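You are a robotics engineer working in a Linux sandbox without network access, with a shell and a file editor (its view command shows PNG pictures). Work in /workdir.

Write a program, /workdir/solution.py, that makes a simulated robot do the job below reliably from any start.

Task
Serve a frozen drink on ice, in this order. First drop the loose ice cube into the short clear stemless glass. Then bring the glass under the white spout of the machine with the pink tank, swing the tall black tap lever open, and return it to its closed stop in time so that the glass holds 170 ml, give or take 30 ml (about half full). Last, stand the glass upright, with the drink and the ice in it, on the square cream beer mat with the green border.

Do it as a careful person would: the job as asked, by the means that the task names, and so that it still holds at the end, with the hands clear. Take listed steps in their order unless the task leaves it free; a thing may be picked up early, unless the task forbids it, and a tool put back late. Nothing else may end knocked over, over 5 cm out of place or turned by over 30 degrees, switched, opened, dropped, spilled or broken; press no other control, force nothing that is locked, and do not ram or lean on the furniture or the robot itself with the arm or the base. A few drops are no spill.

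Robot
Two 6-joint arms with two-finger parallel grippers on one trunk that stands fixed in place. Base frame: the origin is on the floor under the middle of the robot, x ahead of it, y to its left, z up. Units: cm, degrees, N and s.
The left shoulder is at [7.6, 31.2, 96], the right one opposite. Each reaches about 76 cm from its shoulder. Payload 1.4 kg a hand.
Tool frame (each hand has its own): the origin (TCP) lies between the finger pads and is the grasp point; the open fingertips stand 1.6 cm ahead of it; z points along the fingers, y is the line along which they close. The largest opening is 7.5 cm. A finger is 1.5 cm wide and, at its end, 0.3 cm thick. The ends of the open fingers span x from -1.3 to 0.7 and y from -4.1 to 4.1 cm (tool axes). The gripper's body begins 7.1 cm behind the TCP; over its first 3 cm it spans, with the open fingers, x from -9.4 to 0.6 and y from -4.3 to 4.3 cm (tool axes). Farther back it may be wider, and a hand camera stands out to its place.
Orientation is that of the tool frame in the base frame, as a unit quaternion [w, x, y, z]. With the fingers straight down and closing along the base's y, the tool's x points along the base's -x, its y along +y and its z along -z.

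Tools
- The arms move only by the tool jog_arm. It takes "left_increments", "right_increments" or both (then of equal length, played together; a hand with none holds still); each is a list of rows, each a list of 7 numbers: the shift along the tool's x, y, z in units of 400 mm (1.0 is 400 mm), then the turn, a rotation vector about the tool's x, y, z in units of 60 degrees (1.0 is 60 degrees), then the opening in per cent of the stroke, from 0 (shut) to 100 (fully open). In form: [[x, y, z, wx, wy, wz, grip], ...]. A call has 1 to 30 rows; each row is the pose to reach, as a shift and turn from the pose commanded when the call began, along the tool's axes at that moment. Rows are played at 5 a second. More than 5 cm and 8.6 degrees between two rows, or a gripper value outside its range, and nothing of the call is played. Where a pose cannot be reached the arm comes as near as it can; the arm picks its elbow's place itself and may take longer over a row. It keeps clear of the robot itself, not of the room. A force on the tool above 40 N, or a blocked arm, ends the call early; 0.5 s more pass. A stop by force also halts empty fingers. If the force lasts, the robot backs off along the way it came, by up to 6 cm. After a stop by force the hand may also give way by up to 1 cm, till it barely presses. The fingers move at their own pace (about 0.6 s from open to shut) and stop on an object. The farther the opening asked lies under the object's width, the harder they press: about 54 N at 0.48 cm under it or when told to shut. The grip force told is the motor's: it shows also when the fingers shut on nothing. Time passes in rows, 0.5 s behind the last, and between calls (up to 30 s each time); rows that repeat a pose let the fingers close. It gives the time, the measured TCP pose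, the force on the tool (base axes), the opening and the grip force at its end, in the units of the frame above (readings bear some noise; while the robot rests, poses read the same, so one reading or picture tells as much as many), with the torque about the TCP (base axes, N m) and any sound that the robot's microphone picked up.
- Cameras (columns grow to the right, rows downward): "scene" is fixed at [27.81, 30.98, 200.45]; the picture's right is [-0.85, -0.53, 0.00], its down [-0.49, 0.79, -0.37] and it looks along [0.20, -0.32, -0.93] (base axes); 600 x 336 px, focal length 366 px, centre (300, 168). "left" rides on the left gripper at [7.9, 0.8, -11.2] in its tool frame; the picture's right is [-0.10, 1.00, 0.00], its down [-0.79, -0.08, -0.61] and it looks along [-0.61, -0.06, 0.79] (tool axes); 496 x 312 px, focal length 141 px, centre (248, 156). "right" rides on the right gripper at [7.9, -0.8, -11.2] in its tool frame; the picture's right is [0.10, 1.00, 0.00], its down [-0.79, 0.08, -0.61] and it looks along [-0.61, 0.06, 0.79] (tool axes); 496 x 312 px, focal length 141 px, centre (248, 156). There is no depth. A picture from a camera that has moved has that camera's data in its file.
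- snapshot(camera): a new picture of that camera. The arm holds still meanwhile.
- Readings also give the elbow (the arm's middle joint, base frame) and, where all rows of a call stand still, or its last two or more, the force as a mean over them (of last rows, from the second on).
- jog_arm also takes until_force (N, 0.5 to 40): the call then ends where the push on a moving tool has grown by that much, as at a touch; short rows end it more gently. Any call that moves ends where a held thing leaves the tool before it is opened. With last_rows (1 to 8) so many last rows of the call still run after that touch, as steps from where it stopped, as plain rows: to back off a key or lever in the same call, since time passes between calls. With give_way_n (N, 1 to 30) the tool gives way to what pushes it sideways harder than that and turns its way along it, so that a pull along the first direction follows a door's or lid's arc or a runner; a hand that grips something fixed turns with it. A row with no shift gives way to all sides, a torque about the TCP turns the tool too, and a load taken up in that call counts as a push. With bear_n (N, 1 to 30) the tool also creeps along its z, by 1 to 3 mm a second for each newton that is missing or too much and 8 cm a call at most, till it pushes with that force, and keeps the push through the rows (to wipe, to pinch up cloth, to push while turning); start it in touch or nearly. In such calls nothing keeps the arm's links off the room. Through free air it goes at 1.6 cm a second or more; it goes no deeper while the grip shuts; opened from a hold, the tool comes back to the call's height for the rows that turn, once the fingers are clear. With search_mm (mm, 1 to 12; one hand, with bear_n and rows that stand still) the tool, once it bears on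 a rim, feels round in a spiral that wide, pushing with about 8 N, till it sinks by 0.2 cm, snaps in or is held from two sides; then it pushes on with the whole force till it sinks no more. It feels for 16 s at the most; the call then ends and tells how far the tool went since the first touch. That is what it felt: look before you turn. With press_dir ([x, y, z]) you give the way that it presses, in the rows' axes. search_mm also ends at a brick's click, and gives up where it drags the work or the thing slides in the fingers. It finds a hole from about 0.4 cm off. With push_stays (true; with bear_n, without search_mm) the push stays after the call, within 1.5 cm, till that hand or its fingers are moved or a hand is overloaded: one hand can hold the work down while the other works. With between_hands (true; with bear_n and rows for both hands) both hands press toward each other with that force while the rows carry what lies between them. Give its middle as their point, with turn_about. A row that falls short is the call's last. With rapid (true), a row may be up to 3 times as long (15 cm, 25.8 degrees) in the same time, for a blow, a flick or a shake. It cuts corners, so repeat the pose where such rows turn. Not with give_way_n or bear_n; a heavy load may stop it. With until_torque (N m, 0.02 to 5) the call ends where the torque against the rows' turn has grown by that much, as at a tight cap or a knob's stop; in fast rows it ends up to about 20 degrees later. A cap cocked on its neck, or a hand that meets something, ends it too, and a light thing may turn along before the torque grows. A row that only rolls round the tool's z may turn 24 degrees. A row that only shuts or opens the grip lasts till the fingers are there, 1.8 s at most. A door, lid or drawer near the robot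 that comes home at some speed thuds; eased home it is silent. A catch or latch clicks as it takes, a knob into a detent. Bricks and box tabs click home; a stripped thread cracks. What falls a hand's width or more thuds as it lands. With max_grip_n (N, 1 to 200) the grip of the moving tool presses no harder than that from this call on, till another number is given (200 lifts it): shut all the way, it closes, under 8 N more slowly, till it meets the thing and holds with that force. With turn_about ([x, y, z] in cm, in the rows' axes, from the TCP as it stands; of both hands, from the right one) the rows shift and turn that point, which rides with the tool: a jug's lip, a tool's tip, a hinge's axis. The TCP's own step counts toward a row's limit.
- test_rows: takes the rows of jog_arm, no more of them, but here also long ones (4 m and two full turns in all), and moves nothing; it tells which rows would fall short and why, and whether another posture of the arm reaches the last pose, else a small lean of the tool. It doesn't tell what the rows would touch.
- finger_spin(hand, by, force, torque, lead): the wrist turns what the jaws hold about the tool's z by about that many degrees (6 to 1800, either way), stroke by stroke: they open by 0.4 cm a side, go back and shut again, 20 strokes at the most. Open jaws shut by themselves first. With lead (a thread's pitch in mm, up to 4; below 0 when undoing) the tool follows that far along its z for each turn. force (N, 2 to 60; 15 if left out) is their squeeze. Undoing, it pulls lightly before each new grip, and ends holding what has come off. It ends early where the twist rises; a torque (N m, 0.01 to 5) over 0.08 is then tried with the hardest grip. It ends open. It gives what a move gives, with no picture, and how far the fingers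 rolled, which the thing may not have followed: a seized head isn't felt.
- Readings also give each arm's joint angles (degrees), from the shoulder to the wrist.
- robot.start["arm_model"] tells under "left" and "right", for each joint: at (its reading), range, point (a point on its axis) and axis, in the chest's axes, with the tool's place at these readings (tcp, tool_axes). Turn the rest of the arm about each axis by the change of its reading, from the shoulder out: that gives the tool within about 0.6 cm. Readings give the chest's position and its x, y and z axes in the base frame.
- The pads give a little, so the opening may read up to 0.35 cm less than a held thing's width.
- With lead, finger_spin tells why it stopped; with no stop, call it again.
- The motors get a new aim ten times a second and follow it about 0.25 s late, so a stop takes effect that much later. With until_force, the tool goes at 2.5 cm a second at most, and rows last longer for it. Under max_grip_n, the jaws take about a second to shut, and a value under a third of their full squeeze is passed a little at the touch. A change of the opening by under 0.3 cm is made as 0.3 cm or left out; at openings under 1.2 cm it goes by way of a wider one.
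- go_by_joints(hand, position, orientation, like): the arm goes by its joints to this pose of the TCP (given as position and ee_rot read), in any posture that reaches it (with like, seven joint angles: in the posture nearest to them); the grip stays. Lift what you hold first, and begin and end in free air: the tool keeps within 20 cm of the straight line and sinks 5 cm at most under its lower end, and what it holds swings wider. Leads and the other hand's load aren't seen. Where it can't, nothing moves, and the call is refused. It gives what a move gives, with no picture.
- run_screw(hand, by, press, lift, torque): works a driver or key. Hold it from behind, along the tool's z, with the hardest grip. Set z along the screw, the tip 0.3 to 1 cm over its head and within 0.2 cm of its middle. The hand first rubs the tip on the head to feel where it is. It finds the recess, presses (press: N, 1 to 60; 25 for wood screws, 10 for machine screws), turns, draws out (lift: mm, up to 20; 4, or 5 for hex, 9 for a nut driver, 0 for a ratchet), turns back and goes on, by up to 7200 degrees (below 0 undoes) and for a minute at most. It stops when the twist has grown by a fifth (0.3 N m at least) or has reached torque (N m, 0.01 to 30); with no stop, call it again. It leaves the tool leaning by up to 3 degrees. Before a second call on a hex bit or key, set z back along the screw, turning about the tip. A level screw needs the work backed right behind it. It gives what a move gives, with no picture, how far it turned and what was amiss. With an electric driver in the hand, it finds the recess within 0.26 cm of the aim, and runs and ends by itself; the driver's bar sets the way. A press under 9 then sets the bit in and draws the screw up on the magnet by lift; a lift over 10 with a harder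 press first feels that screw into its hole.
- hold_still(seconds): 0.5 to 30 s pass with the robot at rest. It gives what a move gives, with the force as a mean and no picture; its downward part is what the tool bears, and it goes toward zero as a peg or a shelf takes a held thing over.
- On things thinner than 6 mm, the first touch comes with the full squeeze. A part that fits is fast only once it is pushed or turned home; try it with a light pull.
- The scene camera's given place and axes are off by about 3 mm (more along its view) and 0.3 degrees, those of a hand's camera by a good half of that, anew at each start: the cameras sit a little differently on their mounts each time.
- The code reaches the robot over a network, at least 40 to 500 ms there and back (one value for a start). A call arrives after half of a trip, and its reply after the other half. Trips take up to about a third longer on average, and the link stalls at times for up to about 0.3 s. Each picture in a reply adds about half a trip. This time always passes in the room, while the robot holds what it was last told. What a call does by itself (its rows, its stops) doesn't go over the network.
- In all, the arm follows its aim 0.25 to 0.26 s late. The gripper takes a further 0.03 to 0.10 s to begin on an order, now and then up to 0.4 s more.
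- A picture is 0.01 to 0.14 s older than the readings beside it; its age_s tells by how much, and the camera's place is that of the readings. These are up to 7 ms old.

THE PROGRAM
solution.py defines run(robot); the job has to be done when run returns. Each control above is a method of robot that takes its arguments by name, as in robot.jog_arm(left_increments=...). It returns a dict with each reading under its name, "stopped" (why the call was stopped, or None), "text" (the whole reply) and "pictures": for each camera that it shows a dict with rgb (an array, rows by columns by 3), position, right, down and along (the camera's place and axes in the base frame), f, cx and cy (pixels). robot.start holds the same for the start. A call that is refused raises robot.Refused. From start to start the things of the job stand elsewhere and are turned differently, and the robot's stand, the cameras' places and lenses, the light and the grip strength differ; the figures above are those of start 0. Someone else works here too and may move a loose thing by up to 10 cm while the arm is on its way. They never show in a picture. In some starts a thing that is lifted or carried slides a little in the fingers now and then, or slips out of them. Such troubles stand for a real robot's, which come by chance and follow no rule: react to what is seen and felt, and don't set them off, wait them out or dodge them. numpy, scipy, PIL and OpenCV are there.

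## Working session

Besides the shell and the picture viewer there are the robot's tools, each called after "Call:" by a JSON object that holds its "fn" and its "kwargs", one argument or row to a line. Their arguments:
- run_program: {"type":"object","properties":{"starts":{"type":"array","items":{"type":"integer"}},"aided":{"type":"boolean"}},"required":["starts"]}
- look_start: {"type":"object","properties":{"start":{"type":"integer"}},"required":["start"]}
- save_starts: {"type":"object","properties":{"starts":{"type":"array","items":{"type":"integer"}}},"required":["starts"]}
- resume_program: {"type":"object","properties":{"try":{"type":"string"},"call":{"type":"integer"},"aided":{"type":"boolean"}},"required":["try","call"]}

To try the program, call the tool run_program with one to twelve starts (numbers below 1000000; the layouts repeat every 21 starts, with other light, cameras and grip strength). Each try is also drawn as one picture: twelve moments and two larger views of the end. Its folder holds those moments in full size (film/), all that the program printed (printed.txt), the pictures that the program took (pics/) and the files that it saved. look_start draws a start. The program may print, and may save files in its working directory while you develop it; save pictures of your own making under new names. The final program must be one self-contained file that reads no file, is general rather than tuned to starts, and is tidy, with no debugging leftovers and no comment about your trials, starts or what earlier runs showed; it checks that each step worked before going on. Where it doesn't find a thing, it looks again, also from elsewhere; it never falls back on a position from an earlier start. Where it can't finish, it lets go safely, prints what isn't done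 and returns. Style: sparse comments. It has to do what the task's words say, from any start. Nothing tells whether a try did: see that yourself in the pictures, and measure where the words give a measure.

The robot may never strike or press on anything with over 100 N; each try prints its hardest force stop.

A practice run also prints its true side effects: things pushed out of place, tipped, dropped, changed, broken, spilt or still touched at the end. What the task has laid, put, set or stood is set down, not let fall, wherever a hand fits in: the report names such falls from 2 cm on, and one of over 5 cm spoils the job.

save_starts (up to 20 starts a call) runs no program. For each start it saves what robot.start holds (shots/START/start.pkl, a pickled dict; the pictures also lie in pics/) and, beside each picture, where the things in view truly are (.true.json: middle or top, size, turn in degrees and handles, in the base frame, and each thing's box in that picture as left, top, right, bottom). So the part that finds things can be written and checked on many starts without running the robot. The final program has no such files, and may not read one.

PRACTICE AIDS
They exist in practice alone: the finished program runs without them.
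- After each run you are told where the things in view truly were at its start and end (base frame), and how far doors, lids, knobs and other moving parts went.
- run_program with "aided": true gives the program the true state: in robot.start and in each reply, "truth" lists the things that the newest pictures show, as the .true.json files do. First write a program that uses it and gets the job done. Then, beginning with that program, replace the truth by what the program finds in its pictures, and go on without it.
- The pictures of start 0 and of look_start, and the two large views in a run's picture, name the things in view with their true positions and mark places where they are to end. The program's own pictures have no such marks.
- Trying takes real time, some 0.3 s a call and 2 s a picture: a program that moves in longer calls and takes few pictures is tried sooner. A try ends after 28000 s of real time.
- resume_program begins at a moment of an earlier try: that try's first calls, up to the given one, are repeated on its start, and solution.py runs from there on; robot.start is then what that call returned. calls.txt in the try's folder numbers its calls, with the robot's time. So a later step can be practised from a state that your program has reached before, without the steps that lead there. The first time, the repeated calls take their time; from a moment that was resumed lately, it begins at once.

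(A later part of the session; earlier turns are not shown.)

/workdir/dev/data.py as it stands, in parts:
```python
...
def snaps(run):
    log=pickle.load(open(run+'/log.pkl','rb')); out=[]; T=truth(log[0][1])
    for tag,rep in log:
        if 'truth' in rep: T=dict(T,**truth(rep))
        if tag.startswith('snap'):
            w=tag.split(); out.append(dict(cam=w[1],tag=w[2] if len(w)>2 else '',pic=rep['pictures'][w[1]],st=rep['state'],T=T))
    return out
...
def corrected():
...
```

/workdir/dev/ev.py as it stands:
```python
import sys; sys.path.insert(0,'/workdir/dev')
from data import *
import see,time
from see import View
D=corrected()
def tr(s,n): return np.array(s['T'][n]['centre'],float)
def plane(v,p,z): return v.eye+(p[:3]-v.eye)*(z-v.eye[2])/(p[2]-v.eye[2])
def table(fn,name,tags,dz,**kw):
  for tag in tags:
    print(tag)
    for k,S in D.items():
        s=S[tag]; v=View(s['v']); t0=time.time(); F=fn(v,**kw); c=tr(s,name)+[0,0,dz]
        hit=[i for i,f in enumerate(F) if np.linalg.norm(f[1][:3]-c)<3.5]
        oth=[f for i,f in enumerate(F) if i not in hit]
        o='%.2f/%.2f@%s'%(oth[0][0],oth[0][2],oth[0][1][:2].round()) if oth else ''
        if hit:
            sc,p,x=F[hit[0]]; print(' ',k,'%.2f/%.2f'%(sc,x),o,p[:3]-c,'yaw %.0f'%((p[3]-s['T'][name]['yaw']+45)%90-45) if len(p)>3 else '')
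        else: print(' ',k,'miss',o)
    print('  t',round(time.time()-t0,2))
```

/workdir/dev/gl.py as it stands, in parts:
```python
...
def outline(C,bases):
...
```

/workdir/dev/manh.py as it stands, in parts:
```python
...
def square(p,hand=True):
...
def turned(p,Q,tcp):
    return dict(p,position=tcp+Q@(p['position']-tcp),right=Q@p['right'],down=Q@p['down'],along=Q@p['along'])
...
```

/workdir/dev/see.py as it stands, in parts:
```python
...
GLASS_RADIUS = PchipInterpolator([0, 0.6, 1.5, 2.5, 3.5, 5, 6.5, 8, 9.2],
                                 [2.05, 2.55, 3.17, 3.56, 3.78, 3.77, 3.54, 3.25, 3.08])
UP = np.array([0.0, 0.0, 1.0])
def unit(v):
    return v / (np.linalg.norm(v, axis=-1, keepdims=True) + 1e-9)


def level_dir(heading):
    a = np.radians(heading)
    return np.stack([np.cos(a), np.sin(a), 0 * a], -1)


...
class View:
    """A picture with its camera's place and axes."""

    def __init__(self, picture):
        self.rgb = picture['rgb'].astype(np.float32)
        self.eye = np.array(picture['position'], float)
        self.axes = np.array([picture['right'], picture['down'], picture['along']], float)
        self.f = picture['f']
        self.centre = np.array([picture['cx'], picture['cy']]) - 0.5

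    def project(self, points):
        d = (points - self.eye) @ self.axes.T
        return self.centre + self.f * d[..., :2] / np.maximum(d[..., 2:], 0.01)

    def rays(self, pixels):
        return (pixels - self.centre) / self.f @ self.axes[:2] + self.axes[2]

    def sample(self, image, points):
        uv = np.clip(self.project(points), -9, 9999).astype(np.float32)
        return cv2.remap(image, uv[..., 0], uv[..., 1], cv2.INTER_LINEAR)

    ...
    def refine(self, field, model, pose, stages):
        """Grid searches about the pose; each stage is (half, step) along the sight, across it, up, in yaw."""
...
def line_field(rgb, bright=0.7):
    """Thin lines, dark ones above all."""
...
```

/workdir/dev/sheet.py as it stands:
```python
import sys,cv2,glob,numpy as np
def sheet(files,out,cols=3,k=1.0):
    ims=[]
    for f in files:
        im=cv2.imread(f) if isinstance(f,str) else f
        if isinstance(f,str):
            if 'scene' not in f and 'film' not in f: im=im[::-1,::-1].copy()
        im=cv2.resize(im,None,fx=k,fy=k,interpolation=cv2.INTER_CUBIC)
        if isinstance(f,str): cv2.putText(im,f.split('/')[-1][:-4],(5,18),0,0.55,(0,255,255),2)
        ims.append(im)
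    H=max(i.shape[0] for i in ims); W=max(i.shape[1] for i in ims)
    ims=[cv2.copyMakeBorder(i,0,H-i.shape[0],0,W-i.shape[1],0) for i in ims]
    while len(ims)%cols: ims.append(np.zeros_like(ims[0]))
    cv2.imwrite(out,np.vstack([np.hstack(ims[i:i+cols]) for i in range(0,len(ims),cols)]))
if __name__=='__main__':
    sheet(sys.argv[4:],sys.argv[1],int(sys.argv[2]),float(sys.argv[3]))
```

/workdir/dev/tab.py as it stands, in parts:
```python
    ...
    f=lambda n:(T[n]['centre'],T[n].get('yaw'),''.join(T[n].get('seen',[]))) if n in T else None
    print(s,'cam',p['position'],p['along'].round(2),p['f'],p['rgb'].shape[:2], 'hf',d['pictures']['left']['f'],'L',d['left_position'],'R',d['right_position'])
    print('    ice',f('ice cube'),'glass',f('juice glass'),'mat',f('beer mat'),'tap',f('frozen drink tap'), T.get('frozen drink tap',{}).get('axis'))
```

Call:
{"fn": "resume_program", "kwargs": {
  "try": "008_start2",
  "call": 124,
  "aided": true
}}

```text
start 2: the program ran to its end; ended at 234 s after 21 calls; force stops 0; side effects: juice glass tipped; spilled 187 ml or g; juice glass is still touched; something was spilt; picture: runs/013_start2/film.png
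truly, at the start (base frame, cm): ice cube middle [50.9, 15.0, 91.2], turned 158.0 degrees; juice glass middle [49.6, -3.6, 94.6], turned -113.0 degrees; beer mat middle [60.9, 14.2, 90.1], turned 58.0 degrees; wine valve stopper middle [48.4, 33.0, 91.5], turned 90.0 degrees; finished riesling bottle middle [55.0, 45.0, 105.1], turned -90.0 degrees; frozen drink machine stir switch middle [66.3, -21.5, 109.4], turned to -20.0 degrees (shut -20.0, open 20.0); lid middle [55.0, 45.0, 119.5], turned -90.0 degrees; tongs middle [55.5, 65.3, 91.5], turned 100.0 degrees; mixer cabinet left door middle [48.9, 28.7, 47.0], turned to 0.0 degrees (shut 0.0, open 100.0); frozen drink tap middle [59.2, -29.0, 126.5], turned to -0.0 degrees (shut 0.0, open 35.0)
truly, at the end (base frame, cm): juice glass middle [52.7, -26.6, 112.4], turned 147.0 degrees; beer mat middle [60.9, 14.2, 90.1], turned 58.0 degrees; frozen drink machine chill switch middle [66.3, -36.5, 109.4], turned to -20.0 degrees (shut -20.0, open 20.0); frozen drink machine stir switch middle [66.3, -21.5, 109.4], turned to -20.0 degrees (shut -20.0, open 20.0); frozen drink tap middle [59.2, -29.0, 126.5], turned to -0.0 degrees (shut 0.0, open 35.0); frozen drink machine middle [77.0, -29.0, 117.3], turned -90.0 degrees; wine valve stopper middle [48.4, 33.0, 91.5], turned 90.0 degrees; soda carbonator head middle [75.8, -3.0, 120.9], slid to 0.12 (shut 0.0, open 4.0); soda carbonator middle [80.2, -3.0, 108.0], turned -90.0 degrees; finished riesling bottle middle [55.0, 45.0, 105.1], turned -90.0 degrees
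truly, parts that move: frozen drink machine stir switch turns from -20 (shut) to 20 (open) degrees: -20 at the start, -20 to -20 on the way, -20 at the end; mixer cabinet left door turns from 0 (shut) to 100 (open) degrees: 0 at the start, 0 to 0 on the way, 0 at the end; frozen drink tap turns from 0 (shut) to 35 (open) degrees: -0 at the start, -0 to 19.2 on the way, -0 at the end; frozen drink machine chill switch turns from -20 (shut) to 20 (open) degrees: -20 at the start, -20 to -20 on the way, -20 at the end; soda carbonator head slides from 0 (shut) to 40 (open) mm: 1.2 at the start, 1.2 to 1.2 on the way, 1.2 at the end; soda carbonator gas button slides from 0 (shut) to 3 (open) mm: -0 at the start, -0 to -0 on the way, -0 at the end; wine dispenser red wine button slides from 0 (shut) to 3 (open) mm: -0 at the start, -0 to -0 on the way, -0 at the end; soda carbonator gas valve turns from 0 (shut) to 90 (open) degrees: 0 at the start, 0 to 0 on the way, 0 at the end
  look left full [ 0.18 -1.1  -0.62]
right [ 59.21 -29.08 130.41] [-0.06  2.75 -1.05] delta [-0.05  0.04  0.05] [-0.16 -0.08 -0.  ] w 7.49
right [ 48.91 -28.99 126.57] [-0.08  0.16 -0.24] delta [ 0.91  0.01 -0.43] [-0.08  0.16 -0.24] w 7.49
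  look right a [0.28 1.51 1.02]
left [ 42.99   3.5  105.5 ] [-36.15  35.51   0.28] delta [ 0.13 -0.69 -0.5 ] [-1.15  0.51  0.28] w 7.46
right [ 48.64 -28.95 107.91] [ 0.43 24.34 -0.82] delta [ 0.64  0.05 -0.09] [-0.26 -0.15 -0.01] w 7.49
  look right tray1 [0.2  1.37 1.1 ]
right [ 54.93 -29.13 103.4 ] [ 0.07 19.79 -0.89] delta [ 0.48 -0.03 -0.3 ] [-0.49  0.15  0.07] w 7.49
  look right tray2 [-0.09  1.64  0.97]
right [ 62.08 -29.13 103.14] [ 0.07 18.8  -0.89] delta [ 0.63 -0.03 -0.16] [-0.19 -0.56  0.05] w 7.49
  look right tray3 [-0.05  1.69  1.13]
right [ 62.27 -29.09 101.57] [ 0.06 18.64 -0.89] delta [0.82 0.01 0.47] [-0.28 -0.66  0.19] w 7.49
right [ 62.37 -29.1  101.48] [ 0.4  16.92 -1.58] delta [0.92 0.   0.38] [-0.25 -0.69  0.59] w 6.88
right [ 61.86 -29.11 101.65] [ 0.22 19.54 -1.28] delta [ 0.41 -0.01 -3.05] [-0.06  3.23 -0.18] w 6.88
  look right held [-0.09  1.88  1.01]
right [ 50.53 -29.18 102.61] [ 0.33 21.19 -1.34] delta [ 0.08 -0.08 -3.09] [ 0.12  5.07 -0.35] w 6.88
  look right held2 [0.1  1.73 1.03]
right [ 51.23 -29.16 112.29] [-164.73  172.04   65.79] delta [ 0.78 -0.06 -1.41] [ 4.37 -2.2   0.23] w 6.85
  look right empty [ 1.73 -1.06  1.16]
```

```bash
cd /workdir; F=$(ls runs/013_start2/pics/*right.png | tail -7); set -- $F; python3 dev/sheet.py out/a.png 3 1.25 $1 $2 $3 $4 $5 $6
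```

```text
(no output)
```

View /workdir/out/a.png

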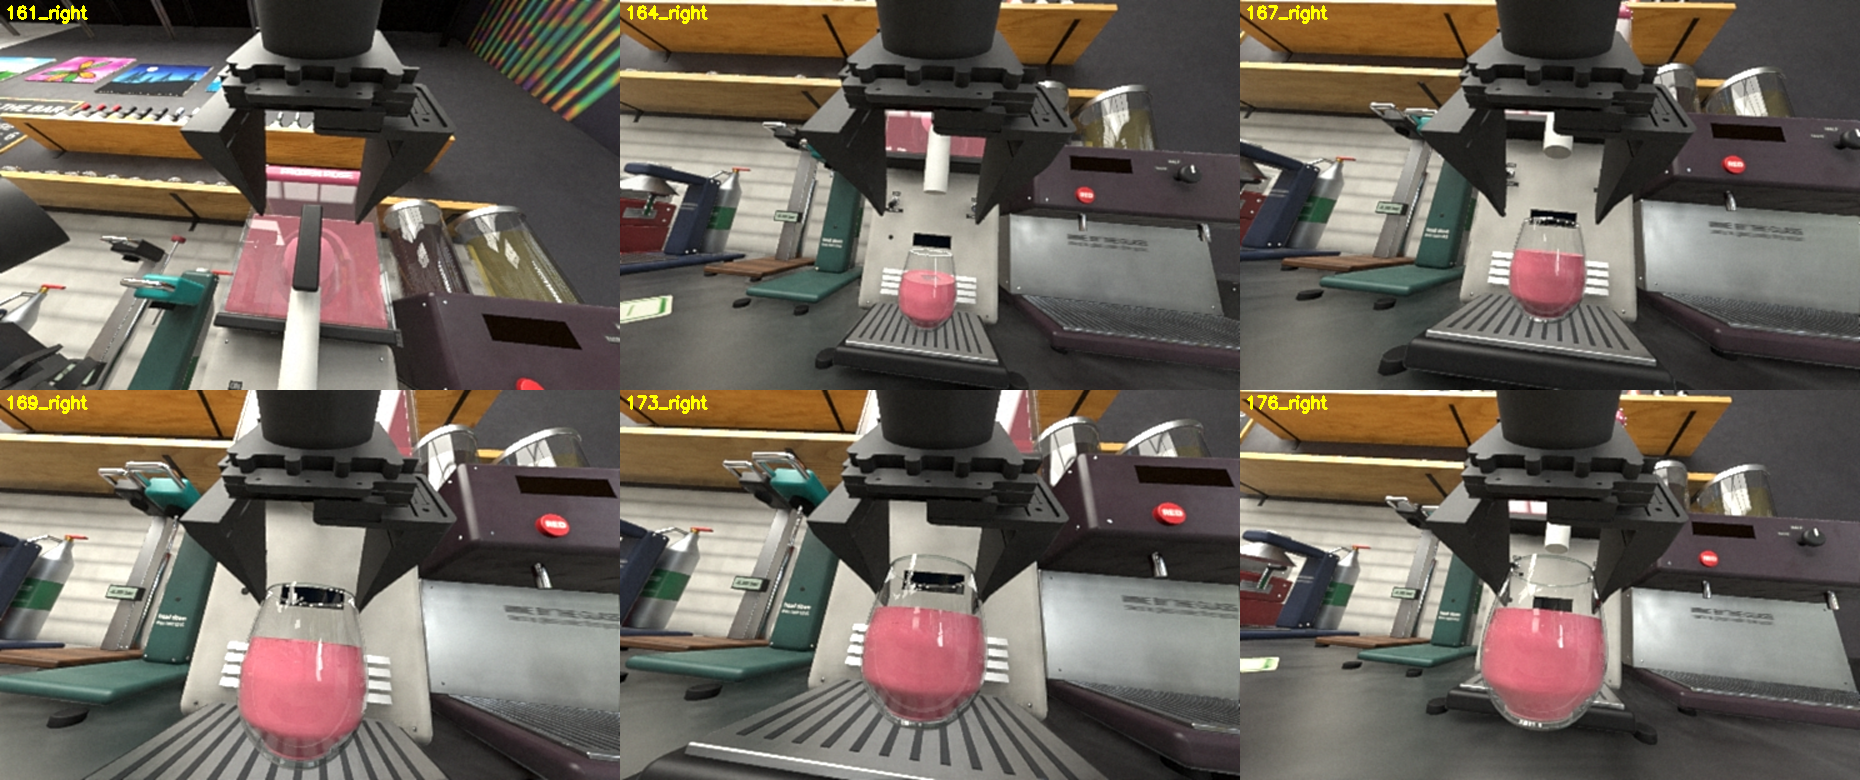

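```bash
cd /workdir/dev; cat > t.py <<'E'
from data import *
from see import *
import cv2
S=snaps('/workdir/runs/013_start2'); ims=[]
for s in S:
    if s['tag'] not in('full','tray1','tray2','tray3','held'): continue
    h=s['cam']; v=View(turned(s['pic'],square(s['pic'])[0],np.array(s['st'][h+'_position'])))
    c=np.array(s['T']['juice glass']['centre'])-[0,0,4.6]
    b,sc=v.refine(line_field(v.rgb),glass_outline,c,[[(2,.25),(1.2,.1),(1.2,.1)],[(.4,.1),(.1,.03),(.1,.03)]])
    r,g,bl=v.rgb.transpose(2,0,1); pink=(r-g)/(r+g+20)
    print(s['tag'],b-c,round(sc,2),'ice',s['T']['ice cube']['centre'][2]-c[2],'rgb',v.sample(v.rgb,(b+[0,0,3])[None,None])[0,0])
    # smallest radius of any pink ray at each height
    yy,xx=np.mgrid[:312,:496]; u0=v.project(b+[0,0,3]); R=v.f*7/((b-v.eye)@v.axes[2]); m=(abs(xx-u0[0])<R)&(abs(yy-u0[1])<R)
    non=m&(pink<0.11); d=v.rays(np.stack([xx[non],yy[non]],1))
    o=[]
    for z in [0.4,0.6,0.8,1,1.5,2,2.5,3,3.5,4,4.5,5,5.3,5.5,5.7,5.9]:
        a=level_dir(np.arange(0,360,6.)); rr=np.arange(0,4.2,0.02)
        P=b+UP*z+a[:,None]*rr[None,:,None]; val=v.sample(pink.astype(np.float32),P)
        ins=(val>0.11); first=np.where(ins.all(1),len(rr)-1,ins.argmin(1)); e=rr[first]; side=(a@np.cross(UP,b-v.eye))>0
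        o.append((e[side].min()+e[~side].min())/2)
    print('   ',np.array(o))
    im=cv2.getRectSubPix(np.dstack([np.clip(pink*700,0,255)]*3).astype(np.uint8),(int(2*R),int(2*R)),tuple(u0)); ims.append(cv2.resize(im,(300,300),interpolation=cv2.INTER_CUBIC)[::-1,::-1])
print(GLASS_RADIUS([0.4,0.6,0.8,1,1.5,2,2.5,3,3.5,4,4.5,5,5.3,5.5,5.7,5.9]))
cv2.imwrite('/workdir/out/a.png',np.hstack(ims))
E
python3 t.py
```

```text
full [ 0.95 -1.5  -0.53] 0.28 ice 4.599999999999994 rgb [168.44  85.31  92.84]
    [1.51 1.75 2.07 2.45 3.5  3.78 4.06 4.08 4.07 4.03 4.01 3.98 3.36 3.4  3.82 3.77]
tray1 [0.94 0.12 0.94] 0.38 ice 4.599999999999994 rgb [228.48 121.78 134.97]
    [2.71 2.97 3.24 3.51 3.89 3.95 3.98 4.04 4.12 3.13 1.79 0.51 0.1  0.79 1.45 1.62]
tray2 [-0.09 -0.07  0.94] 0.38 ice 4.599999999999994 rgb [176.98  94.28 102.63]
    [2.2  2.39 2.58 2.84 3.48 3.71 3.78 3.89 3.91 3.92 3.88 2.37 2.32 2.3  1.32 0.  ]
tray3 [-0.49 -0.1   0.67] 0.28 ice 4.599999999999994 rgb [223.91 120.7  132.38]
    [1.7  1.86 2.04 2.31 2.89 3.54 3.68 3.75 2.78 2.38 2.37 2.31 2.27 2.25 2.25 2.22]
held [-0.35 -0.12  0.83] 0.31 ice 4.599999999999994 rgb [195.92 101.   112.17]
    [1.9  2.09 2.23 2.42 2.98 3.59 3.76 3.87 3.88 3.03 2.4  2.41 2.81 2.35 3.44 3.66]
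[2.39 2.55 2.7  2.85 3.17 3.39 3.56 3.71 3.78 3.78 3.78 3.77 3.75 3.73 3.69 3.66]
```

View /workdir/out/a.png

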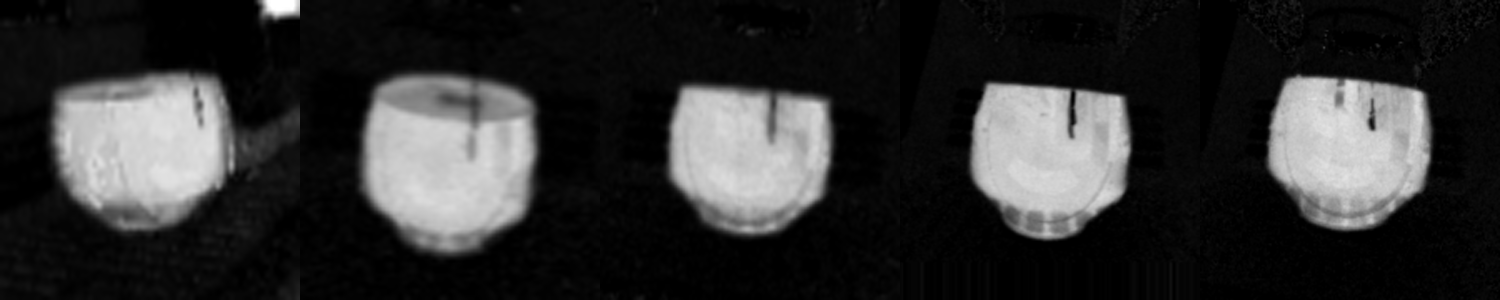

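```bash
cd /workdir/dev; cat > t.py <<'E'
from data import *
from see import *
import cv2
from scipy.optimize import least_squares
S=snaps('/workdir/runs/013_start2'); V=[]
for s in S:
    if s['tag'] not in('full','tray1','tray2','tray3','held'): continue
    h=s['cam']; v=View(turned(s['pic'],square(s['pic'])[0],np.array(s['st'][h+'_position'])))
    c=np.array(s['T']['juice glass']['centre'])-[0,0,4.6]
    b=c+([-0.5,-0.1,0.7] if h=='right' else [0.3,-0.5,-0.4])
    r,g,bl=v.rgb.transpose(2,0,1); pink=cv2.morphologyEx((r-g)/(r+g+20),cv2.MORPH_CLOSE,np.ones((1,5)))
    u0=v.project(b+[0,0,3]); R=v.f*6/((b-v.eye)@v.axes[2])
    cs=max(cv2.findContours((cv2.resize(pink,None,fx=4,fy=4)*(np.hypot(*(np.mgrid[:1248,:1984][::-1]/4-u0[:,None,None]))<R*0.95)>0.14).astype(np.uint8),0,1)[0],key=cv2.contourArea)[:,0]
    V.append((s['tag'],v,b,v.rays((cs[::6]+0.5)/4-0.5)))
Z=np.array([0.4,1.2,1.9,3.0,4.0,5.0,6.0])
def sdf(v,b,d,rs,z0,lev):
    D=np.linalg.norm(b+[0,0,3]-v.eye); P=v.eye+unit(d)[:,None]*np.arange(D-6,D+6,0.05)[:,None]-b
    f=np.maximum(np.maximum((np.hypot(P[...,0],P[...,1])-np.interp(P[...,2],Z,rs))*0.9,P[...,2]-lev),z0-P[...,2])
    return f.min(1)
def res(x):
    o=[sdf(v,b+x[9+3*i:12+3*i],d,x[:7],x[7],x[8]) for i,(t,v,b,d) in enumerate(V)]
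    w=np.repeat([0.05,1,1,2,2],3)
    return np.r_[np.concatenate(o),x[9:]*w]
x=least_squares(res,np.r_[2.1,2.9,3.45,3.7,3.75,3.7,3.55,0.4,5.6,np.zeros(15)],loss='soft_l1',f_scale=0.1,diff_step=1e-3,x_scale=1).x
print(x[:7],x[7:9],x[9:].reshape(-1,3),np.std(res(x)))
zz=np.arange(x[7],7,0.01); vol=np.cumsum(np.pi*np.interp(zz,Z,x[:7])**2*0.01); print([(z,round(np.interp(z,zz,vol))) for z in(4.5,5,5.2,x[8])])
E
python3 t.py
```

```text
[ 4.61 -1.51  3.41  3.74  3.82  3.71  3.51] [0.71 5.96] [[-0.07  0.6  -0.01]
 [ 0.01  0.22  0.02]
 [ 0.08  0.04 -0.12]
 [ 0.01 -0.01 -0.06]
 [-0.08  0.01  0.11]] 0.04488034110599809
[(4.5, 120), (5, 142), (5.2, 151), (np.float64(5.9643948434559855), 182)]
```

```bash
cd /workdir/dev; cat > t.py <<'E'
from ev import *
from see import *
import cv2
S={s['tag']:s for s in snaps('/workdir/runs/013_start2')}
def ortho(v,x,ty,bias,k=18):
    Y=np.arange(15,-15,-1/k); Z=np.arange(135,92,-1/k); P=np.stack([np.full((len(Z),len(Y)),x),ty+Y[None]+0*Z[:,None],Z[:,None]+0*Y[None]],-1)+bias
    im=np.clip(v.sample(v.rgb,P),0,255).astype(np.uint8)[...,::-1].copy()
    for z in range(94,135,2): cv2.line(im,(0,int((135-z)*k)),(8,int((135-z)*k)),(0,255,255)); cv2.putText(im,str(z),(10,int((135-z)*k)+4),0,0.4,(0,255,255))
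    for y in range(-14,15,2): cv2.line(im,(int((15-y)*k),0),(int((15-y)*k),8),(0,255,255)); cv2.putText(im,str(y),(int((15-y)*k)-8,22),0,0.4,(0,255,255))
    return im
def vw(s): return View(turned(s['pic'],square(s['pic'])[0],np.array(s['st']['right_position'])))
b=np.array([-0.5,-0.1,0.7])
cv2.imwrite('/workdir/out/a.png',np.hstack([ortho(vw(S['tray1']),68,-29,b),ortho(vw(S['tray3']),68,-29,b),ortho(vw(S['a']),58.5,-29,b)]))
E
python3 t.py
```

```text
(no output)
```

View /workdir/out/a.png

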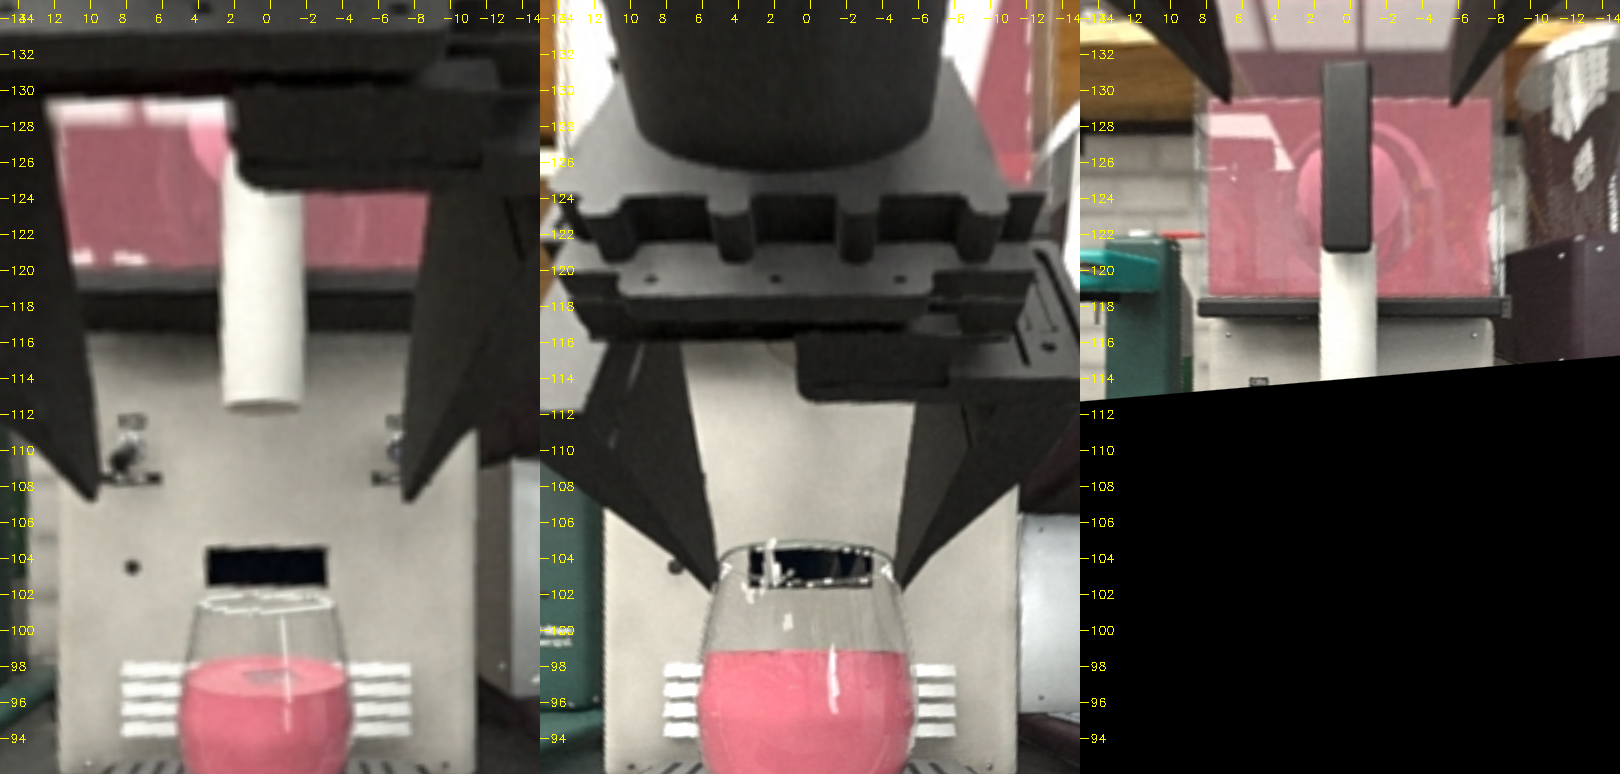

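```bash
cd /workdir/dev; cat > a_see.py <<'E'
"""Serve a frozen drink on ice: cube into the glass, fill it at the tap, stand it on the beer mat.

Things are found by laying their outlines on the pictures. Units: cm, degrees, N, s, ml.
"""
import cv2
import numpy as np
from scipy.interpolate import PchipInterpolator
from scipy.spatial.transform import Rotation

COUNTER = 90.0
EDGE = 46.0
TRAY = 3.0
ICE = 2.4
MAT = 9.4
GLASS_HEIGHT = 9.2
GLASS_RADIUS = PchipInterpolator([0, 0.6, 1.5, 2.5, 3.5, 5, 6.5, 8, 9.2],
                                 [2.05, 2.55, 3.17, 3.56, 3.78, 3.77, 3.54, 3.25, 3.08])
DRINK_RADIUS = PchipInterpolator([0, 0.5, 1.9, 3, 4, 5, 6, 9.2], [1.6, 2.1, 3.38, 3.7, 3.78, 3.7, 3.52, 2.95])
SERVING = 170.0
UP = np.array([0.0, 0.0, 1.0])

# The machine, from the point of the counter under its spout.
PIVOT = np.array([-2.5, 0.0, 31.0])
HANDLE = np.array([-2.8, 0.0, 39.5])
TRAY_HALF = np.array([6.0, 9.0])
MACHINE_EDGES = [  # two ends and the darker side
    *[edge for s in (-1, 1) for edge in (
        ([-3.3, 1.4 * s, 31.5], [-3.3, 1.4 * s, 41.3], [0, -s, 0]),
        ([0, 1.8 * s, 25.5], [0, 1.8 * s, 30.5], [0, s, 0]),
        ([6, 3.4 * s, 12.6], [6, 3.4 * s, 14.4], [0, -s, 0]),
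        ([6, -3.1, 13.5 + 1.15 * s], [6, 3.1, 13.5 + 1.15 * s], [0, 0, -s]),
        ([6, 11.5 * s, 5], [6, 11.5 * s, 25], [0, s, 0]),
        ([6, 4 * s, 26.6], [6, 10.5 * s, 26.6], [0, 0, 1]))],
    ([-3.5, -1.1, 41.6], [-3.5, 1.1, 41.6], [0, 0, -1]),
    ([-3.5, -1.1, 31.0], [-3.5, 1.1, 31.0], [0, 0, 1])]


# Geometry

def unit(v):
    return v / (np.linalg.norm(v, axis=-1, keepdims=True) + 1e-9)


def toward(heading):
    a = np.radians(heading)
    return np.stack([np.cos(a), np.sin(a), 0 * a], -1)


def heading_of(v):
    return np.degrees(np.arctan2(v[..., 1], v[..., 0]))


def apart(a, b):
    return np.linalg.norm(a[..., :2] - b[..., :2], axis=-1)


def span(half, step):
    n = round(half / step)
    return np.arange(-n, n + 1) * step


def grid(*axes):
    return np.stack(np.meshgrid(*axes, indexing='ij'), -1).reshape(-1, len(axes)).astype(float)


def turn(degrees):
    return Rotation.from_rotvec(degrees, degrees=True).as_matrix()


def degrees_of(matrix):
    return Rotation.from_matrix(matrix).as_rotvec(degrees=True)


def facing(heading, pitch):
    """Tool axes for fingers that point along the heading, pitched down, and close level."""
    z = toward(heading) * np.cos(np.radians(pitch)) - UP * np.sin(np.radians(pitch))
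    y = toward(heading + 90.0)
    return np.stack([np.cross(y, z), y, z], 1)


def volume(level):
    """The drink in the glass when it stands this high with the cube afloat."""
    z = np.linspace(0.4, max(level, 0.4), 60)
    return max(np.mean(np.pi * (GLASS_RADIUS(z) - 0.1) ** 2) * (z[-1] - z[0]) - ICE ** 3, 0.0)


# Pictures

class View:
    """A picture with its camera's place and axes."""

    def __init__(self, picture):
        self.rgb = picture['rgb'].astype(np.float32)
        self.eye = np.array(picture['position'], float)
        self.axes = np.array([picture['right'], picture['down'], picture['along']], float)
        self.f = picture['f']
        self.centre = np.array([picture['cx'], picture['cy']]) - 0.5

    def project(self, points):
        d = (points - self.eye) @ self.axes.T
        return self.centre + self.f * d[..., :2] / np.maximum(d[..., 2:], 0.01)

    def sample(self, image, points):
        uv = np.clip(self.project(points), -9, 9999).astype(np.float32)
        return cv2.remap(image, uv[..., 0], uv[..., 1], cv2.INTER_LINEAR)

    def around(self, image, places, radius, count=12):
        """The image on a circle about each place, square to the line of sight."""
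        sight = unit(places - self.eye)[:, None]
        across = unit(np.cross(UP, sight))
        a = np.linspace(0, 2 * np.pi, count, endpoint=False)[:, None]
        return self.sample(image, places[:, None] + radius * (across * np.cos(a) + np.cross(sight, across) * np.sin(a)))

    def at_height(self, point, height):
        return self.eye + (point - self.eye) * (height - self.eye[2]) / (point[2] - self.eye[2])

    def match(self, field, outline, poses):
        """How well the outline lies on the field's edges, for each pose."""
        image, fold = field
        scores = []
        for i in range(0, len(poses), 3000):
            points, normals, weights = outline(self.eye, poses[i:i + 3000])
            n = normals @ self.axes[0] + 1j * (normals @ self.axes[1])
            n = (n / (abs(n) + 1e-9))[..., None] ** fold
            seen = self.sample(image, points)
            weights = np.atleast_3d(weights)
            fit = (seen[..., 0::2] * n.real + seen[..., 1::2] * n.imag) * weights
            scores.append(fit.sum((1, 2)) / weights.sum((1, 2)))
        return np.concatenate(scores)

    def refine(self, field, outline, pose, stages, middle=0.0):
        """Grid searches about the pose; a stage gives (half, step) along the sight, across, up and in yaw."""
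        sight = unit(pose[:3] + UP * middle - self.eye)
        across = unit(np.cross(UP, sight))
        basis = np.eye(len(pose))
        basis[:3, :3] = sight, across, np.cross(sight, across)
        for stage in stages:
            poses = pose + grid(*[span(*s) for s in stage]) @ basis
            scores = self.match(field, outline, poses)
            pose = poses[scores.argmax()]
        return scores.max(), pose

    def line_planes(self):
        """Normals and lengths of the straight lines in a hand's picture, without the gripper's own."""
        grey = np.sqrt(self.rgb.mean(2))
        grey = np.clip(grey / np.percentile(grey, 98) * 240, 0, 255).astype(np.uint8)
        grey = cv2.resize(grey, None, fx=2, fy=2, interpolation=cv2.INTER_CUBIC)
        lines = cv2.createLineSegmentDetector(cv2.LSD_REFINE_STD, 0.6, 0.6, 1.0).detect(grey)[0]
        ends = (np.zeros((0, 2, 2)) if lines is None else lines.reshape(-1, 2, 2)) / 2 - 0.25 - self.centre
        length = np.linalg.norm(ends[:, 0] - ends[:, 1], axis=1)
        u, v = ends.mean(1).T
        keep = (length > 12) & ((abs(u) > 118) | (v < np.maximum(abs(u) - 55, 0) - 26))
        rays = ends[keep] / self.f @ self.axes[:2] + self.axes[2]
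        return unit(np.cross(rays[:, 0], rays[:, 1])), length[keep]


def blur(image, sigma):
    return cv2.GaussianBlur(image, (0, 0), sigma)


def step_field(image, floor):
    """Edges, pointing to the darker side; a slope of `floor` a pixel counts half."""
    image = blur(image, 0.8)
    slope = -np.dstack([cv2.Sobel(image, -1, 1, 0), cv2.Sobel(image, -1, 0, 1)]) / 8
    return slope / (np.linalg.norm(slope, axis=2, keepdims=True) + floor), 1


def line_field(view):
    """Faint dark lines and faint bright lines; clutter and hard edges count little."""
    grey = blur(np.sqrt(view.rgb.mean(2) + 4), 0.9)
    x, y, xx, yy, xy = (cv2.Sobel(grey, -1, *order) for order in ((1, 0), (0, 1), (2, 0), (0, 2), (1, 1)))
    size = np.hypot(xx - yy, 2 * xy)
    faint = 6 * np.percentile(size, 30) + 1e-3
    gain = 2 * faint / (faint ** 2 + 0.5 * size ** 2 + blur(size ** 2, 3) + 0.3 * (x * x + y * y))
    lines = np.dstack([(xx - yy) * gain, 2 * xy * gain])
    dark = np.clip((xx + yy) / (size + 1e-6), -1, 1)[..., None]
    return np.dstack([lines * np.maximum(dark, 0), lines * np.minimum(dark, 0)]).astype(np.float32), 2


def pinkness(view):
    r, g, _ = (view.rgb + 1).transpose(2, 0, 1)
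    return r - g * np.median((r / g)[::4, ::4])


# Outlines: points, the normals that they show in the picture, and weights

def yawed(points, poses):
    c, s = np.cos(np.radians(poses[:, 3:4])), np.sin(np.radians(poses[:, 3:4]))
    x, y, z = points.T
    return np.stack([c * x - s * y, s * x + c * y, z + 0 * c], -1)


def cube_outline(eye, poses):
    faces = [(a * np.eye(3)[i], b * np.eye(3)[i - 1]) for i in range(3) for a in (-1, 1) for b in (-1, 1)]
    a, b = np.repeat(np.array(faces), 3, 0).transpose(1, 0, 2)
    along = np.cross(a, b)
    rounded = ICE / 2 - 0.13
    points = poses[:, None, :3] + yawed((a + b) * rounded + along * np.tile([-0.7, 0, 0.7], 12)[:, None], poses)
    sight = unit(points - eye)
    a, b, along = (yawed(v, poses) for v in (a, b, along))
    normals = np.cross(sight, along)
    normals *= np.sign((normals * (a + b)).sum(-1, keepdims=True))
    outermost = (sight * a).sum(-1) * (sight * b).sum(-1) < 0
    return points, normals, outermost * np.linalg.norm(normals, axis=-1)


def mat_outline(eye, poses):
    out = np.repeat(toward(np.arange(4) * 90.0), 9, 0)
    along = np.cross(UP, out)
    points = poses[:, None, :3] + yawed(out * MAT / 2 + along * np.tile(span(4, 1), 4)[:, None], poses)
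    return points, np.cross(points - eye, yawed(along, poses)), np.ones(points.shape[:2])


def wall_outline(eye, poses, radius, z):
    r, slope = radius(z), radius(z, 1)
    d = eye - poses
    cos = (r - slope * (z - d[:, 2:])) / np.hypot(d[:, :1], d[:, 1:2])
    sides = []
    for side in (1, -1):
        out = toward(heading_of(d)[:, None] + side * np.degrees(np.arccos(np.clip(cos, -1, 1))))
        wall = out * r[:, None] + UP * z[:, None]
        length = np.minimum(np.linalg.norm(np.gradient(wall, axis=1), axis=2), 1.5)
        sides.append((wall + poses[:, None], out - UP * slope[:, None], length * (abs(cos) < 1) + 1e-6))
    return [np.concatenate(part, 1) for part in zip(*sides)]


def glass_outline(eye, poses):
    heights = np.r_[np.linspace(0.15, 1.5, 6), np.linspace(1.9, 9.0, 20)]
    points, normals, weights = wall_outline(eye, poses, GLASS_RADIUS, heights)
    parts = [(points, normals, weights[..., None] * [1, 0])]
    out = toward(np.arange(0, 360, 10.0))
    for radius, height, weight in ((3.08, GLASS_HEIGHT - 0.05, 0.18), (2.05, 0.35, 0.05)):
        ring = poses[:, None] + out * radius + UP * height
        parts.append((ring, np.cross(ring - eye, np.cross(UP, out)), np.full((len(poses), len(out), 2), weight)))
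    return [np.concatenate(part, 1) for part in zip(*parts)]


def drink_outline(level):
    heights = np.linspace(0.7, max(level - 0.2, 1.6), 18)
    return lambda eye, poses: wall_outline(eye, poses, DRINK_RADIUS, heights)


def machine_outline(eye, poses):
    start, end, darker = (np.repeat(np.array(part, float), 8, 0) for part in zip(*MACHINE_EDGES))
    points = poses[:, None] + start + (end - start) * np.tile(np.linspace(0, 1, 8), len(MACHINE_EDGES))[:, None]
    normals = np.cross(points - eye, end - start)
    normals *= np.sign((normals * darker).sum(-1, keepdims=True))
    return points, normals, np.tile(np.linalg.norm(end - start, axis=1) ** 0.5, (len(poses), 1))


# Finders: each gives its candidates as (score, pose), the best first

def counter_grid(step, height, near, radius):
    if near is None:
        return grid(np.arange(EDGE - 1, EDGE + 32, step), np.arange(-40, 52, step), [height])
    return grid(near[0] + span(radius, step), near[1] + span(radius, step), [height])


def peaks(places, scores, count, gap):
    scores = scores.copy()
    for _ in range(count):
        best = scores.argmax()
        if np.isfinite(scores[best]):
            yield places[best]
            scores[apart(places, places[best]) < gap] = -np.inf


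def ranked(found):
    return sorted(found, key=lambda candidate: -candidate[0])


def find_ice(view, near=None, radius=12.0, floor=COUNTER):
    r, g, b = np.log(view.rgb + 10).transpose(2, 0, 1)
    icy = b + blur(b - r, 0.8)
    smooth, red, field = blur(icy, 1.0), blur(r - g, 0.8), step_field(icy, 0.02)
    places = counter_grid(0.35, floor + ICE / 2, near, radius)
    inside = np.hstack([view.around(smooth, places, 0.85, 8), view.around(smooth, places, 0.3, 4)])
    outside = view.around(smooth, places, 2.4, 16)
    contrast = np.percentile(inside, 20, 1) - np.percentile(outside, 75, 1)
    contrast[(outside == 0).sum(1) > 3] = -np.inf
    found = []
    for place in peaks(places, contrast, 6, 2.5):
        score, pose = view.refine(field, cube_outline, np.r_[place, 0], [
            [(1.5, 1.5), (0.6, 0.15), (0.6, 0.15), (45, 9)], [(1.6, 0.2), (0.1, 0.05), (0.1, 0.05), (9, 3)]])
        centre = pose[None, :3]
        spot = max(view.around(red, centre, size).max() for size in (0.2, 0.5, 0.8))
        if spot - np.median(view.around(red, centre, 2.4)) < 0.1:
            found.append((score, pose))
    return ranked(found)


def find_mat(view, near=None, radius=12.0):
    r, g, _ = view.rgb.transpose(2, 0, 1)
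    places = counter_grid(0.7, COUNTER + 0.15, near, radius)
    smooth, out = blur(g, 1.0), toward(np.arange(0, 360, 22.5))
    inside = view.sample(smooth, places[:, None] + np.vstack([out * 2.8, out[::2] * 1.4]))
    outside = view.sample(smooth, places[:, None] + out * 7.4)
    field = step_field(g, 0.045 * np.percentile(g, 99))
    found = []
    for place in peaks(places, np.mean(inside, 1) - np.percentile(outside, 60, 1), 3, 4):
        score, pose = view.refine(field, mat_outline, np.r_[place, 0], [
            [(3, 1), (1.5, 0.3), (1.2, 0.2), (45, 6)], [(1.8, 0.3), (0.3, 0.1), (0.3, 0.1), (4, 2)],
            [(0.4, 0.1), (0.08, 0.04), (0.08, 0.04), (1, 0.5)]])
        if abs(pose[2] - COUNTER) < 2.5:
            found.append((score, pose))
    return ranked(found)


def find_glass(view, near=None, radius=12.0, floor=COUNTER):
    field = line_field(view)
    places = counter_grid(0.35, floor, near, radius)

    def evidence(score, pose):
        return score * np.sqrt(view.f / np.maximum((pose + 4 * UP - view.eye) @ view.axes[2], 8))

    found = []
    for place in peaks(places, evidence(view.match(field, glass_outline, places), places), 5, 1.5):
        score, pose = view.refine(field, glass_outline, place, [
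            [(1.6, 0.4), (0.45, 0.15), (0.75, 0.15)], [(0.5, 0.1), (0.12, 0.04), (0.15, 0.05)]], 4)
        found.append((evidence(score, pose), pose))
    return ranked(found)


def drink_level(view, pink, base):
    z = np.arange(0.6, GLASS_HEIGHT, 0.04)
    front = heading_of(view.eye - base) + np.array([-60, -50, -40, -30, 30, 40, 50, 60.0])
    walls = [view.sample(pink, base + toward(side)[:, None] * DRINK_RADIUS(z)[:, None] * 0.95 + UP * z[:, None])
             for side in (front, 2 * front.mean() + 180 - front)]
    wet = np.median(np.minimum(*walls), 0)
    body = np.percentile(wet, 90)
    return z[wet > 0.5 * body].max() if body > 15 else 0.0


def fit_drink(view, base, level, reach):
    """The filled glass near a given place: score, place and level."""
    pink = pinkness(view)
    field = step_field(pink, 4.0)
    for stage in ([(3 * reach, reach / 2), (reach, reach / 6), (reach, reach / 6)], [(0.6, 0.1), (0.15, 0.05), (0.2, 0.05)]):
        score, base = view.refine(field, drink_outline(level), base, [stage], 3)
        level = drink_level(view, pink, base)
    return score, base, level


def find_drink(view, near=None, radius=12.0, floor=COUNTER):
    pink = blur(pinkness(view), 1.0)
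    places = counter_grid(0.5, floor, near, radius)
    inside = np.percentile(view.around(pink, places + 3 * UP, 2.0), 25, 1)
    outside = np.percentile(view.around(pink, places + 3 * UP, 5.0), 60, 1)
    return ranked(fit_drink(view, place, 5.0, 0.9)[:2] for place in peaks(places, inside - outside, 3, 3))


def find_machine(view, near=None, radius=1.0):
    field = step_field(np.log(view.rgb[..., 1] + 20), 0.04)
    if near is None:
        places = grid(EDGE + 16 + span(3, 1), np.arange(-50, 0, 0.25), COUNTER + span(1.2, 0.3))
    else:
        places = near + grid(span(radius, 0.5), span(radius, 0.2), span(radius, 0.2))
    place = places[view.match(field, machine_outline, places).argmax()]
    return [view.refine(field, machine_outline, place, [[(0.8, 0.1), (0.25, 0.05), (0.25, 0.05)]], 25)]
E
cat > ev.py <<'E'
import sys; sys.path.insert(0,'/workdir/dev')
from data import *
import a_see as see,time
from a_see import View
D=corrected()
def tr(s,n): return np.array(s['T'][n]['centre'],float)
def table(fn,name,tags,dz,near=False,**kw):
  for tag in tags:
    rows=[]
    for k,S in D.items():
        s=S[tag]; v=View(s['v']); t0=time.time(); c=tr(s,name)+dz; F=fn(v,near=c if near else None,**kw)
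        hit=[i for i,f in enumerate(F) if np.linalg.norm(f[1][:3]-c)<3]
        oth=[f[0] for i,f in enumerate(F) if i not in hit]
        rows.append([F[hit[0]][0] if hit else np.nan,max(oth+[0]),*(F[hit[0]][1][:3]-c if hit else [np.nan]*3)])
    print(name,tag,'t %.1f'%(time.time()-t0)); 
    for n,r in zip(('hit','oth','x','y','z'),np.array(rows).T): print('  %3s'%n,' '.join('%5.2f'%x for x in r))
E
cat > t.py <<'E'
from ev import *
table(see.find_machine,'frozen drink tap',('rmachine','rlever','rglass1'),np.array([2.8,0,-36.5]))
table(see.find_glass,'juice glass',('rsurvey','rglass1','rglass2','lsurvey','ssurvey'),np.array([0,0,-4.6]))
table(see.find_mat,'beer mat',('lsurvey','lice1'),np.array([0,0,.05]))
table(see.find_ice,'ice cube',('lice2',),0)
E
python3 t.py
```

```text
frozen drink tap rmachine t 0.4
  hit  0.70  0.62  0.72  0.79  0.69  0.75  0.75  0.71  0.78  0.72  0.76  0.74
  oth  0.00  0.00  0.00  0.00  0.00  0.00  0.00  0.00  0.00  0.00  0.00  0.00
    x  0.79 -0.30  0.40  0.29  0.08  0.71  0.90  0.71 -0.00  0.81  0.30  0.99
    y  0.32  0.09 -0.10  0.08 -0.18 -0.14 -0.30 -0.14 -0.20  0.20  0.03 -0.15
    z  0.44  1.44  0.66  0.21  0.60 -1.05 -0.40 -1.05  0.50  0.54  0.86 -0.60
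frozen drink tap rlever t 0.5
  hit  0.38   nan  0.39  0.42  0.40  0.38  0.38  0.34  0.43  0.37  0.41  0.37
  oth  0.00  0.34  0.00  0.00  0.00  0.00  0.00  0.00  0.00  0.00  0.00  0.00
    x -1.10   nan -0.59  0.22 -1.39  0.91  0.99  0.78 -1.78  0.21 -0.00  1.00
    y  0.20   nan -0.24  0.31 -0.12  0.05 -0.40 -0.15  0.06  0.26  0.30  0.10
    z  0.61   nan  0.97  0.18  0.68 -1.14 -0.35 -1.32  0.48  0.43  0.90 -0.55
frozen drink tap rglass1 t 0.4
  hit  0.68   nan  0.45  0.47   nan  0.34   nan  0.35  0.37  0.53  0.29  0.68
  oth  0.00  0.19  0.00  0.00  0.15  0.00  0.19  0.00  0.00  0.00  0.00  0.00
    x  0.22   nan -0.71 -0.40   nan -0.25   nan  0.85  0.43  0.35 -0.90  0.69
    y  0.60   nan  0.90  0.58   nan -0.05   nan -0.39 -0.00  0.32  0.96  0.06
    z  0.23   nan  0.63  0.33   nan -0.63   nan -0.70  0.60  0.34  0.89 -0.58
juice glass rsurvey t 1.1
  hit  0.30  0.34  0.24  0.40  0.23  0.34  0.37  0.29  0.38   nan  0.44  0.41
  oth  0.22  0.17  0.29  0.27  0.24  0.17  0.22  0.25  0.22  0.24  0.21  0.20
    x  0.90  0.58  0.75  0.50 -0.21  0.12  1.07  0.80  0.95   nan  0.54  1.17
    y  1.00  0.82  0.62  0.95  0.63 -0.34  0.30  0.25  0.73   nan  1.00  0.40
    z -0.49  0.46 -0.15 -0.18 -0.13 -0.18 -0.85 -0.71 -0.33   nan  0.21 -0.84
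juice glass rglass1 t 1.1
  hit  0.58  0.40  0.69  0.65  0.62  0.53  0.68  0.61  0.70  0.53  0.54  0.62
  oth  0.25  0.22  0.22  0.27  0.25  0.20  0.24  0.27  0.29  0.31  0.24  0.25
    x  0.30  1.10  0.07  0.05 -0.43  0.39  0.67  0.50 -0.07  0.35  0.09  0.78
    y  0.61  1.07  0.38  0.44  0.31 -0.30 -0.20 -0.54  0.06  0.49  0.80 -0.09
    z  0.53  1.07  0.86  0.48  0.83 -0.52 -0.18 -0.57  0.83  0.38  1.00 -0.30
juice glass rglass2 t 1.1
  hit  0.60   nan  0.57  0.50  0.34  0.38  0.44  0.62  0.65  0.49   nan  0.48
  oth  0.24  0.30  0.34  0.34  0.30  0.29  0.22  0.21  0.37  0.30  0.33  0.29
    x  0.23   nan  0.00 -0.09  0.50  0.96  0.47  0.64 -0.22  0.13   nan  0.73
    y  0.50   nan  0.30  0.32  1.55 -0.24 -0.43 -0.65  0.16  0.24   nan  0.01
    z  0.59   nan  0.98  0.47  0.50 -0.69 -0.00 -0.75  0.80  0.47   nan -0.40
juice glass lsurvey t 1.2
  hit  0.45   nan  0.61  0.57  0.47  0.46  0.41  0.54  0.35  0.50  0.63  0.24
  oth  0.17  0.23  0.28  0.25  0.24  0.23  0.21  0.21  0.21  0.26  0.18  0.18
    x  0.77   nan  0.76  0.34  1.01  1.17  0.70  0.98  0.84  0.28  0.36  1.18
    y  0.22   nan  0.06 -0.73 -0.04  0.06 -0.55  0.23 -0.59 -0.13 -0.85 -1.49
    z -1.07   nan -0.63 -0.14 -1.02 -1.26 -0.70 -1.42 -0.35 -0.79  0.55 -1.29
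juice glass ssurvey t 1.1
  hit  0.87  0.41  0.78  0.73  0.44  0.36  0.79  0.57  0.72  0.81  0.83  1.02
  oth  0.20  0.18  0.34  0.29  0.17  0.30  0.19  0.22  0.30  0.31  0.39  0.23
    x -0.05  0.00 -0.16  0.03 -0.36 -0.18 -0.58 -0.59  0.42  0.13  0.46  0.18
    y  0.38 -0.92 -0.63  0.07  0.07  0.23 -0.15 -1.28  0.32  0.45  0.62  0.27
    z -0.04 -0.34 -0.10 -1.96 -0.42 -2.05 -0.32 -0.62 -1.94 -0.10 -2.03 -0.29
beer mat lsurvey t 0.6
  hit  0.83  0.80  0.81  0.78  0.79  0.78  0.78  0.77  0.77  0.82  0.79  0.79
  oth  0.00  0.39  0.34  0.68  0.30  0.42  0.35  0.00  0.57  0.00  0.64  0.00
    x -0.84 -0.94 -0.50 -0.97 -1.19 -0.38 -1.16 -0.23 -0.89 -0.46 -1.30 -0.98
    y  0.86  0.63  0.72  0.14  0.20  0.50  0.43  0.55 -0.11  0.30 -0.73  0.11
    z  0.33  1.35  0.49  1.09  0.46 -0.06  0.59 -0.65  1.02 -0.11  1.67  0.92
beer mat lice1 t 0.6
  hit  0.60  0.81  0.79  0.76  0.80  0.80  0.61  0.77  0.56  0.80   nan  0.78
  oth  0.45  0.75  0.20  0.00  0.71  0.34  0.25  0.00  0.64  0.00  0.37  0.69
    x -1.09 -0.17 -0.22 -0.42 -0.44  0.09  1.07 -0.64  0.32  0.21   nan -0.53
    y  1.01  0.46  0.78  0.47  0.49  0.13 -0.57  0.45 -0.48 -0.13   nan  0.39
    z  0.32  0.83  0.32  0.56  0.23 -0.45 -0.95 -0.20 -0.19 -0.20   nan  0.57
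ice cube lice2 t 0.5
  hit  0.84  0.90  0.91  0.93  0.92   nan  0.93  0.91  0.92  0.91  0.92  0.92
  oth  0.72  0.69  0.61  0.71  0.59  0.85  0.66  0.82  0.70  0.77  0.70  0.66
    x -0.83  0.19  0.18 -0.12 -0.07   nan -0.25  0.33 -0.47  0.09 -1.10 -0.17
    y  0.61  0.10  0.62 -0.08 -0.02   nan  0.20  0.30  0.26 -0.16 -0.20  0.26
    z  0.44  0.67 -0.00  0.52 -0.08   nan  0.10 -0.62  0.66  0.00  0.95  0.33
```

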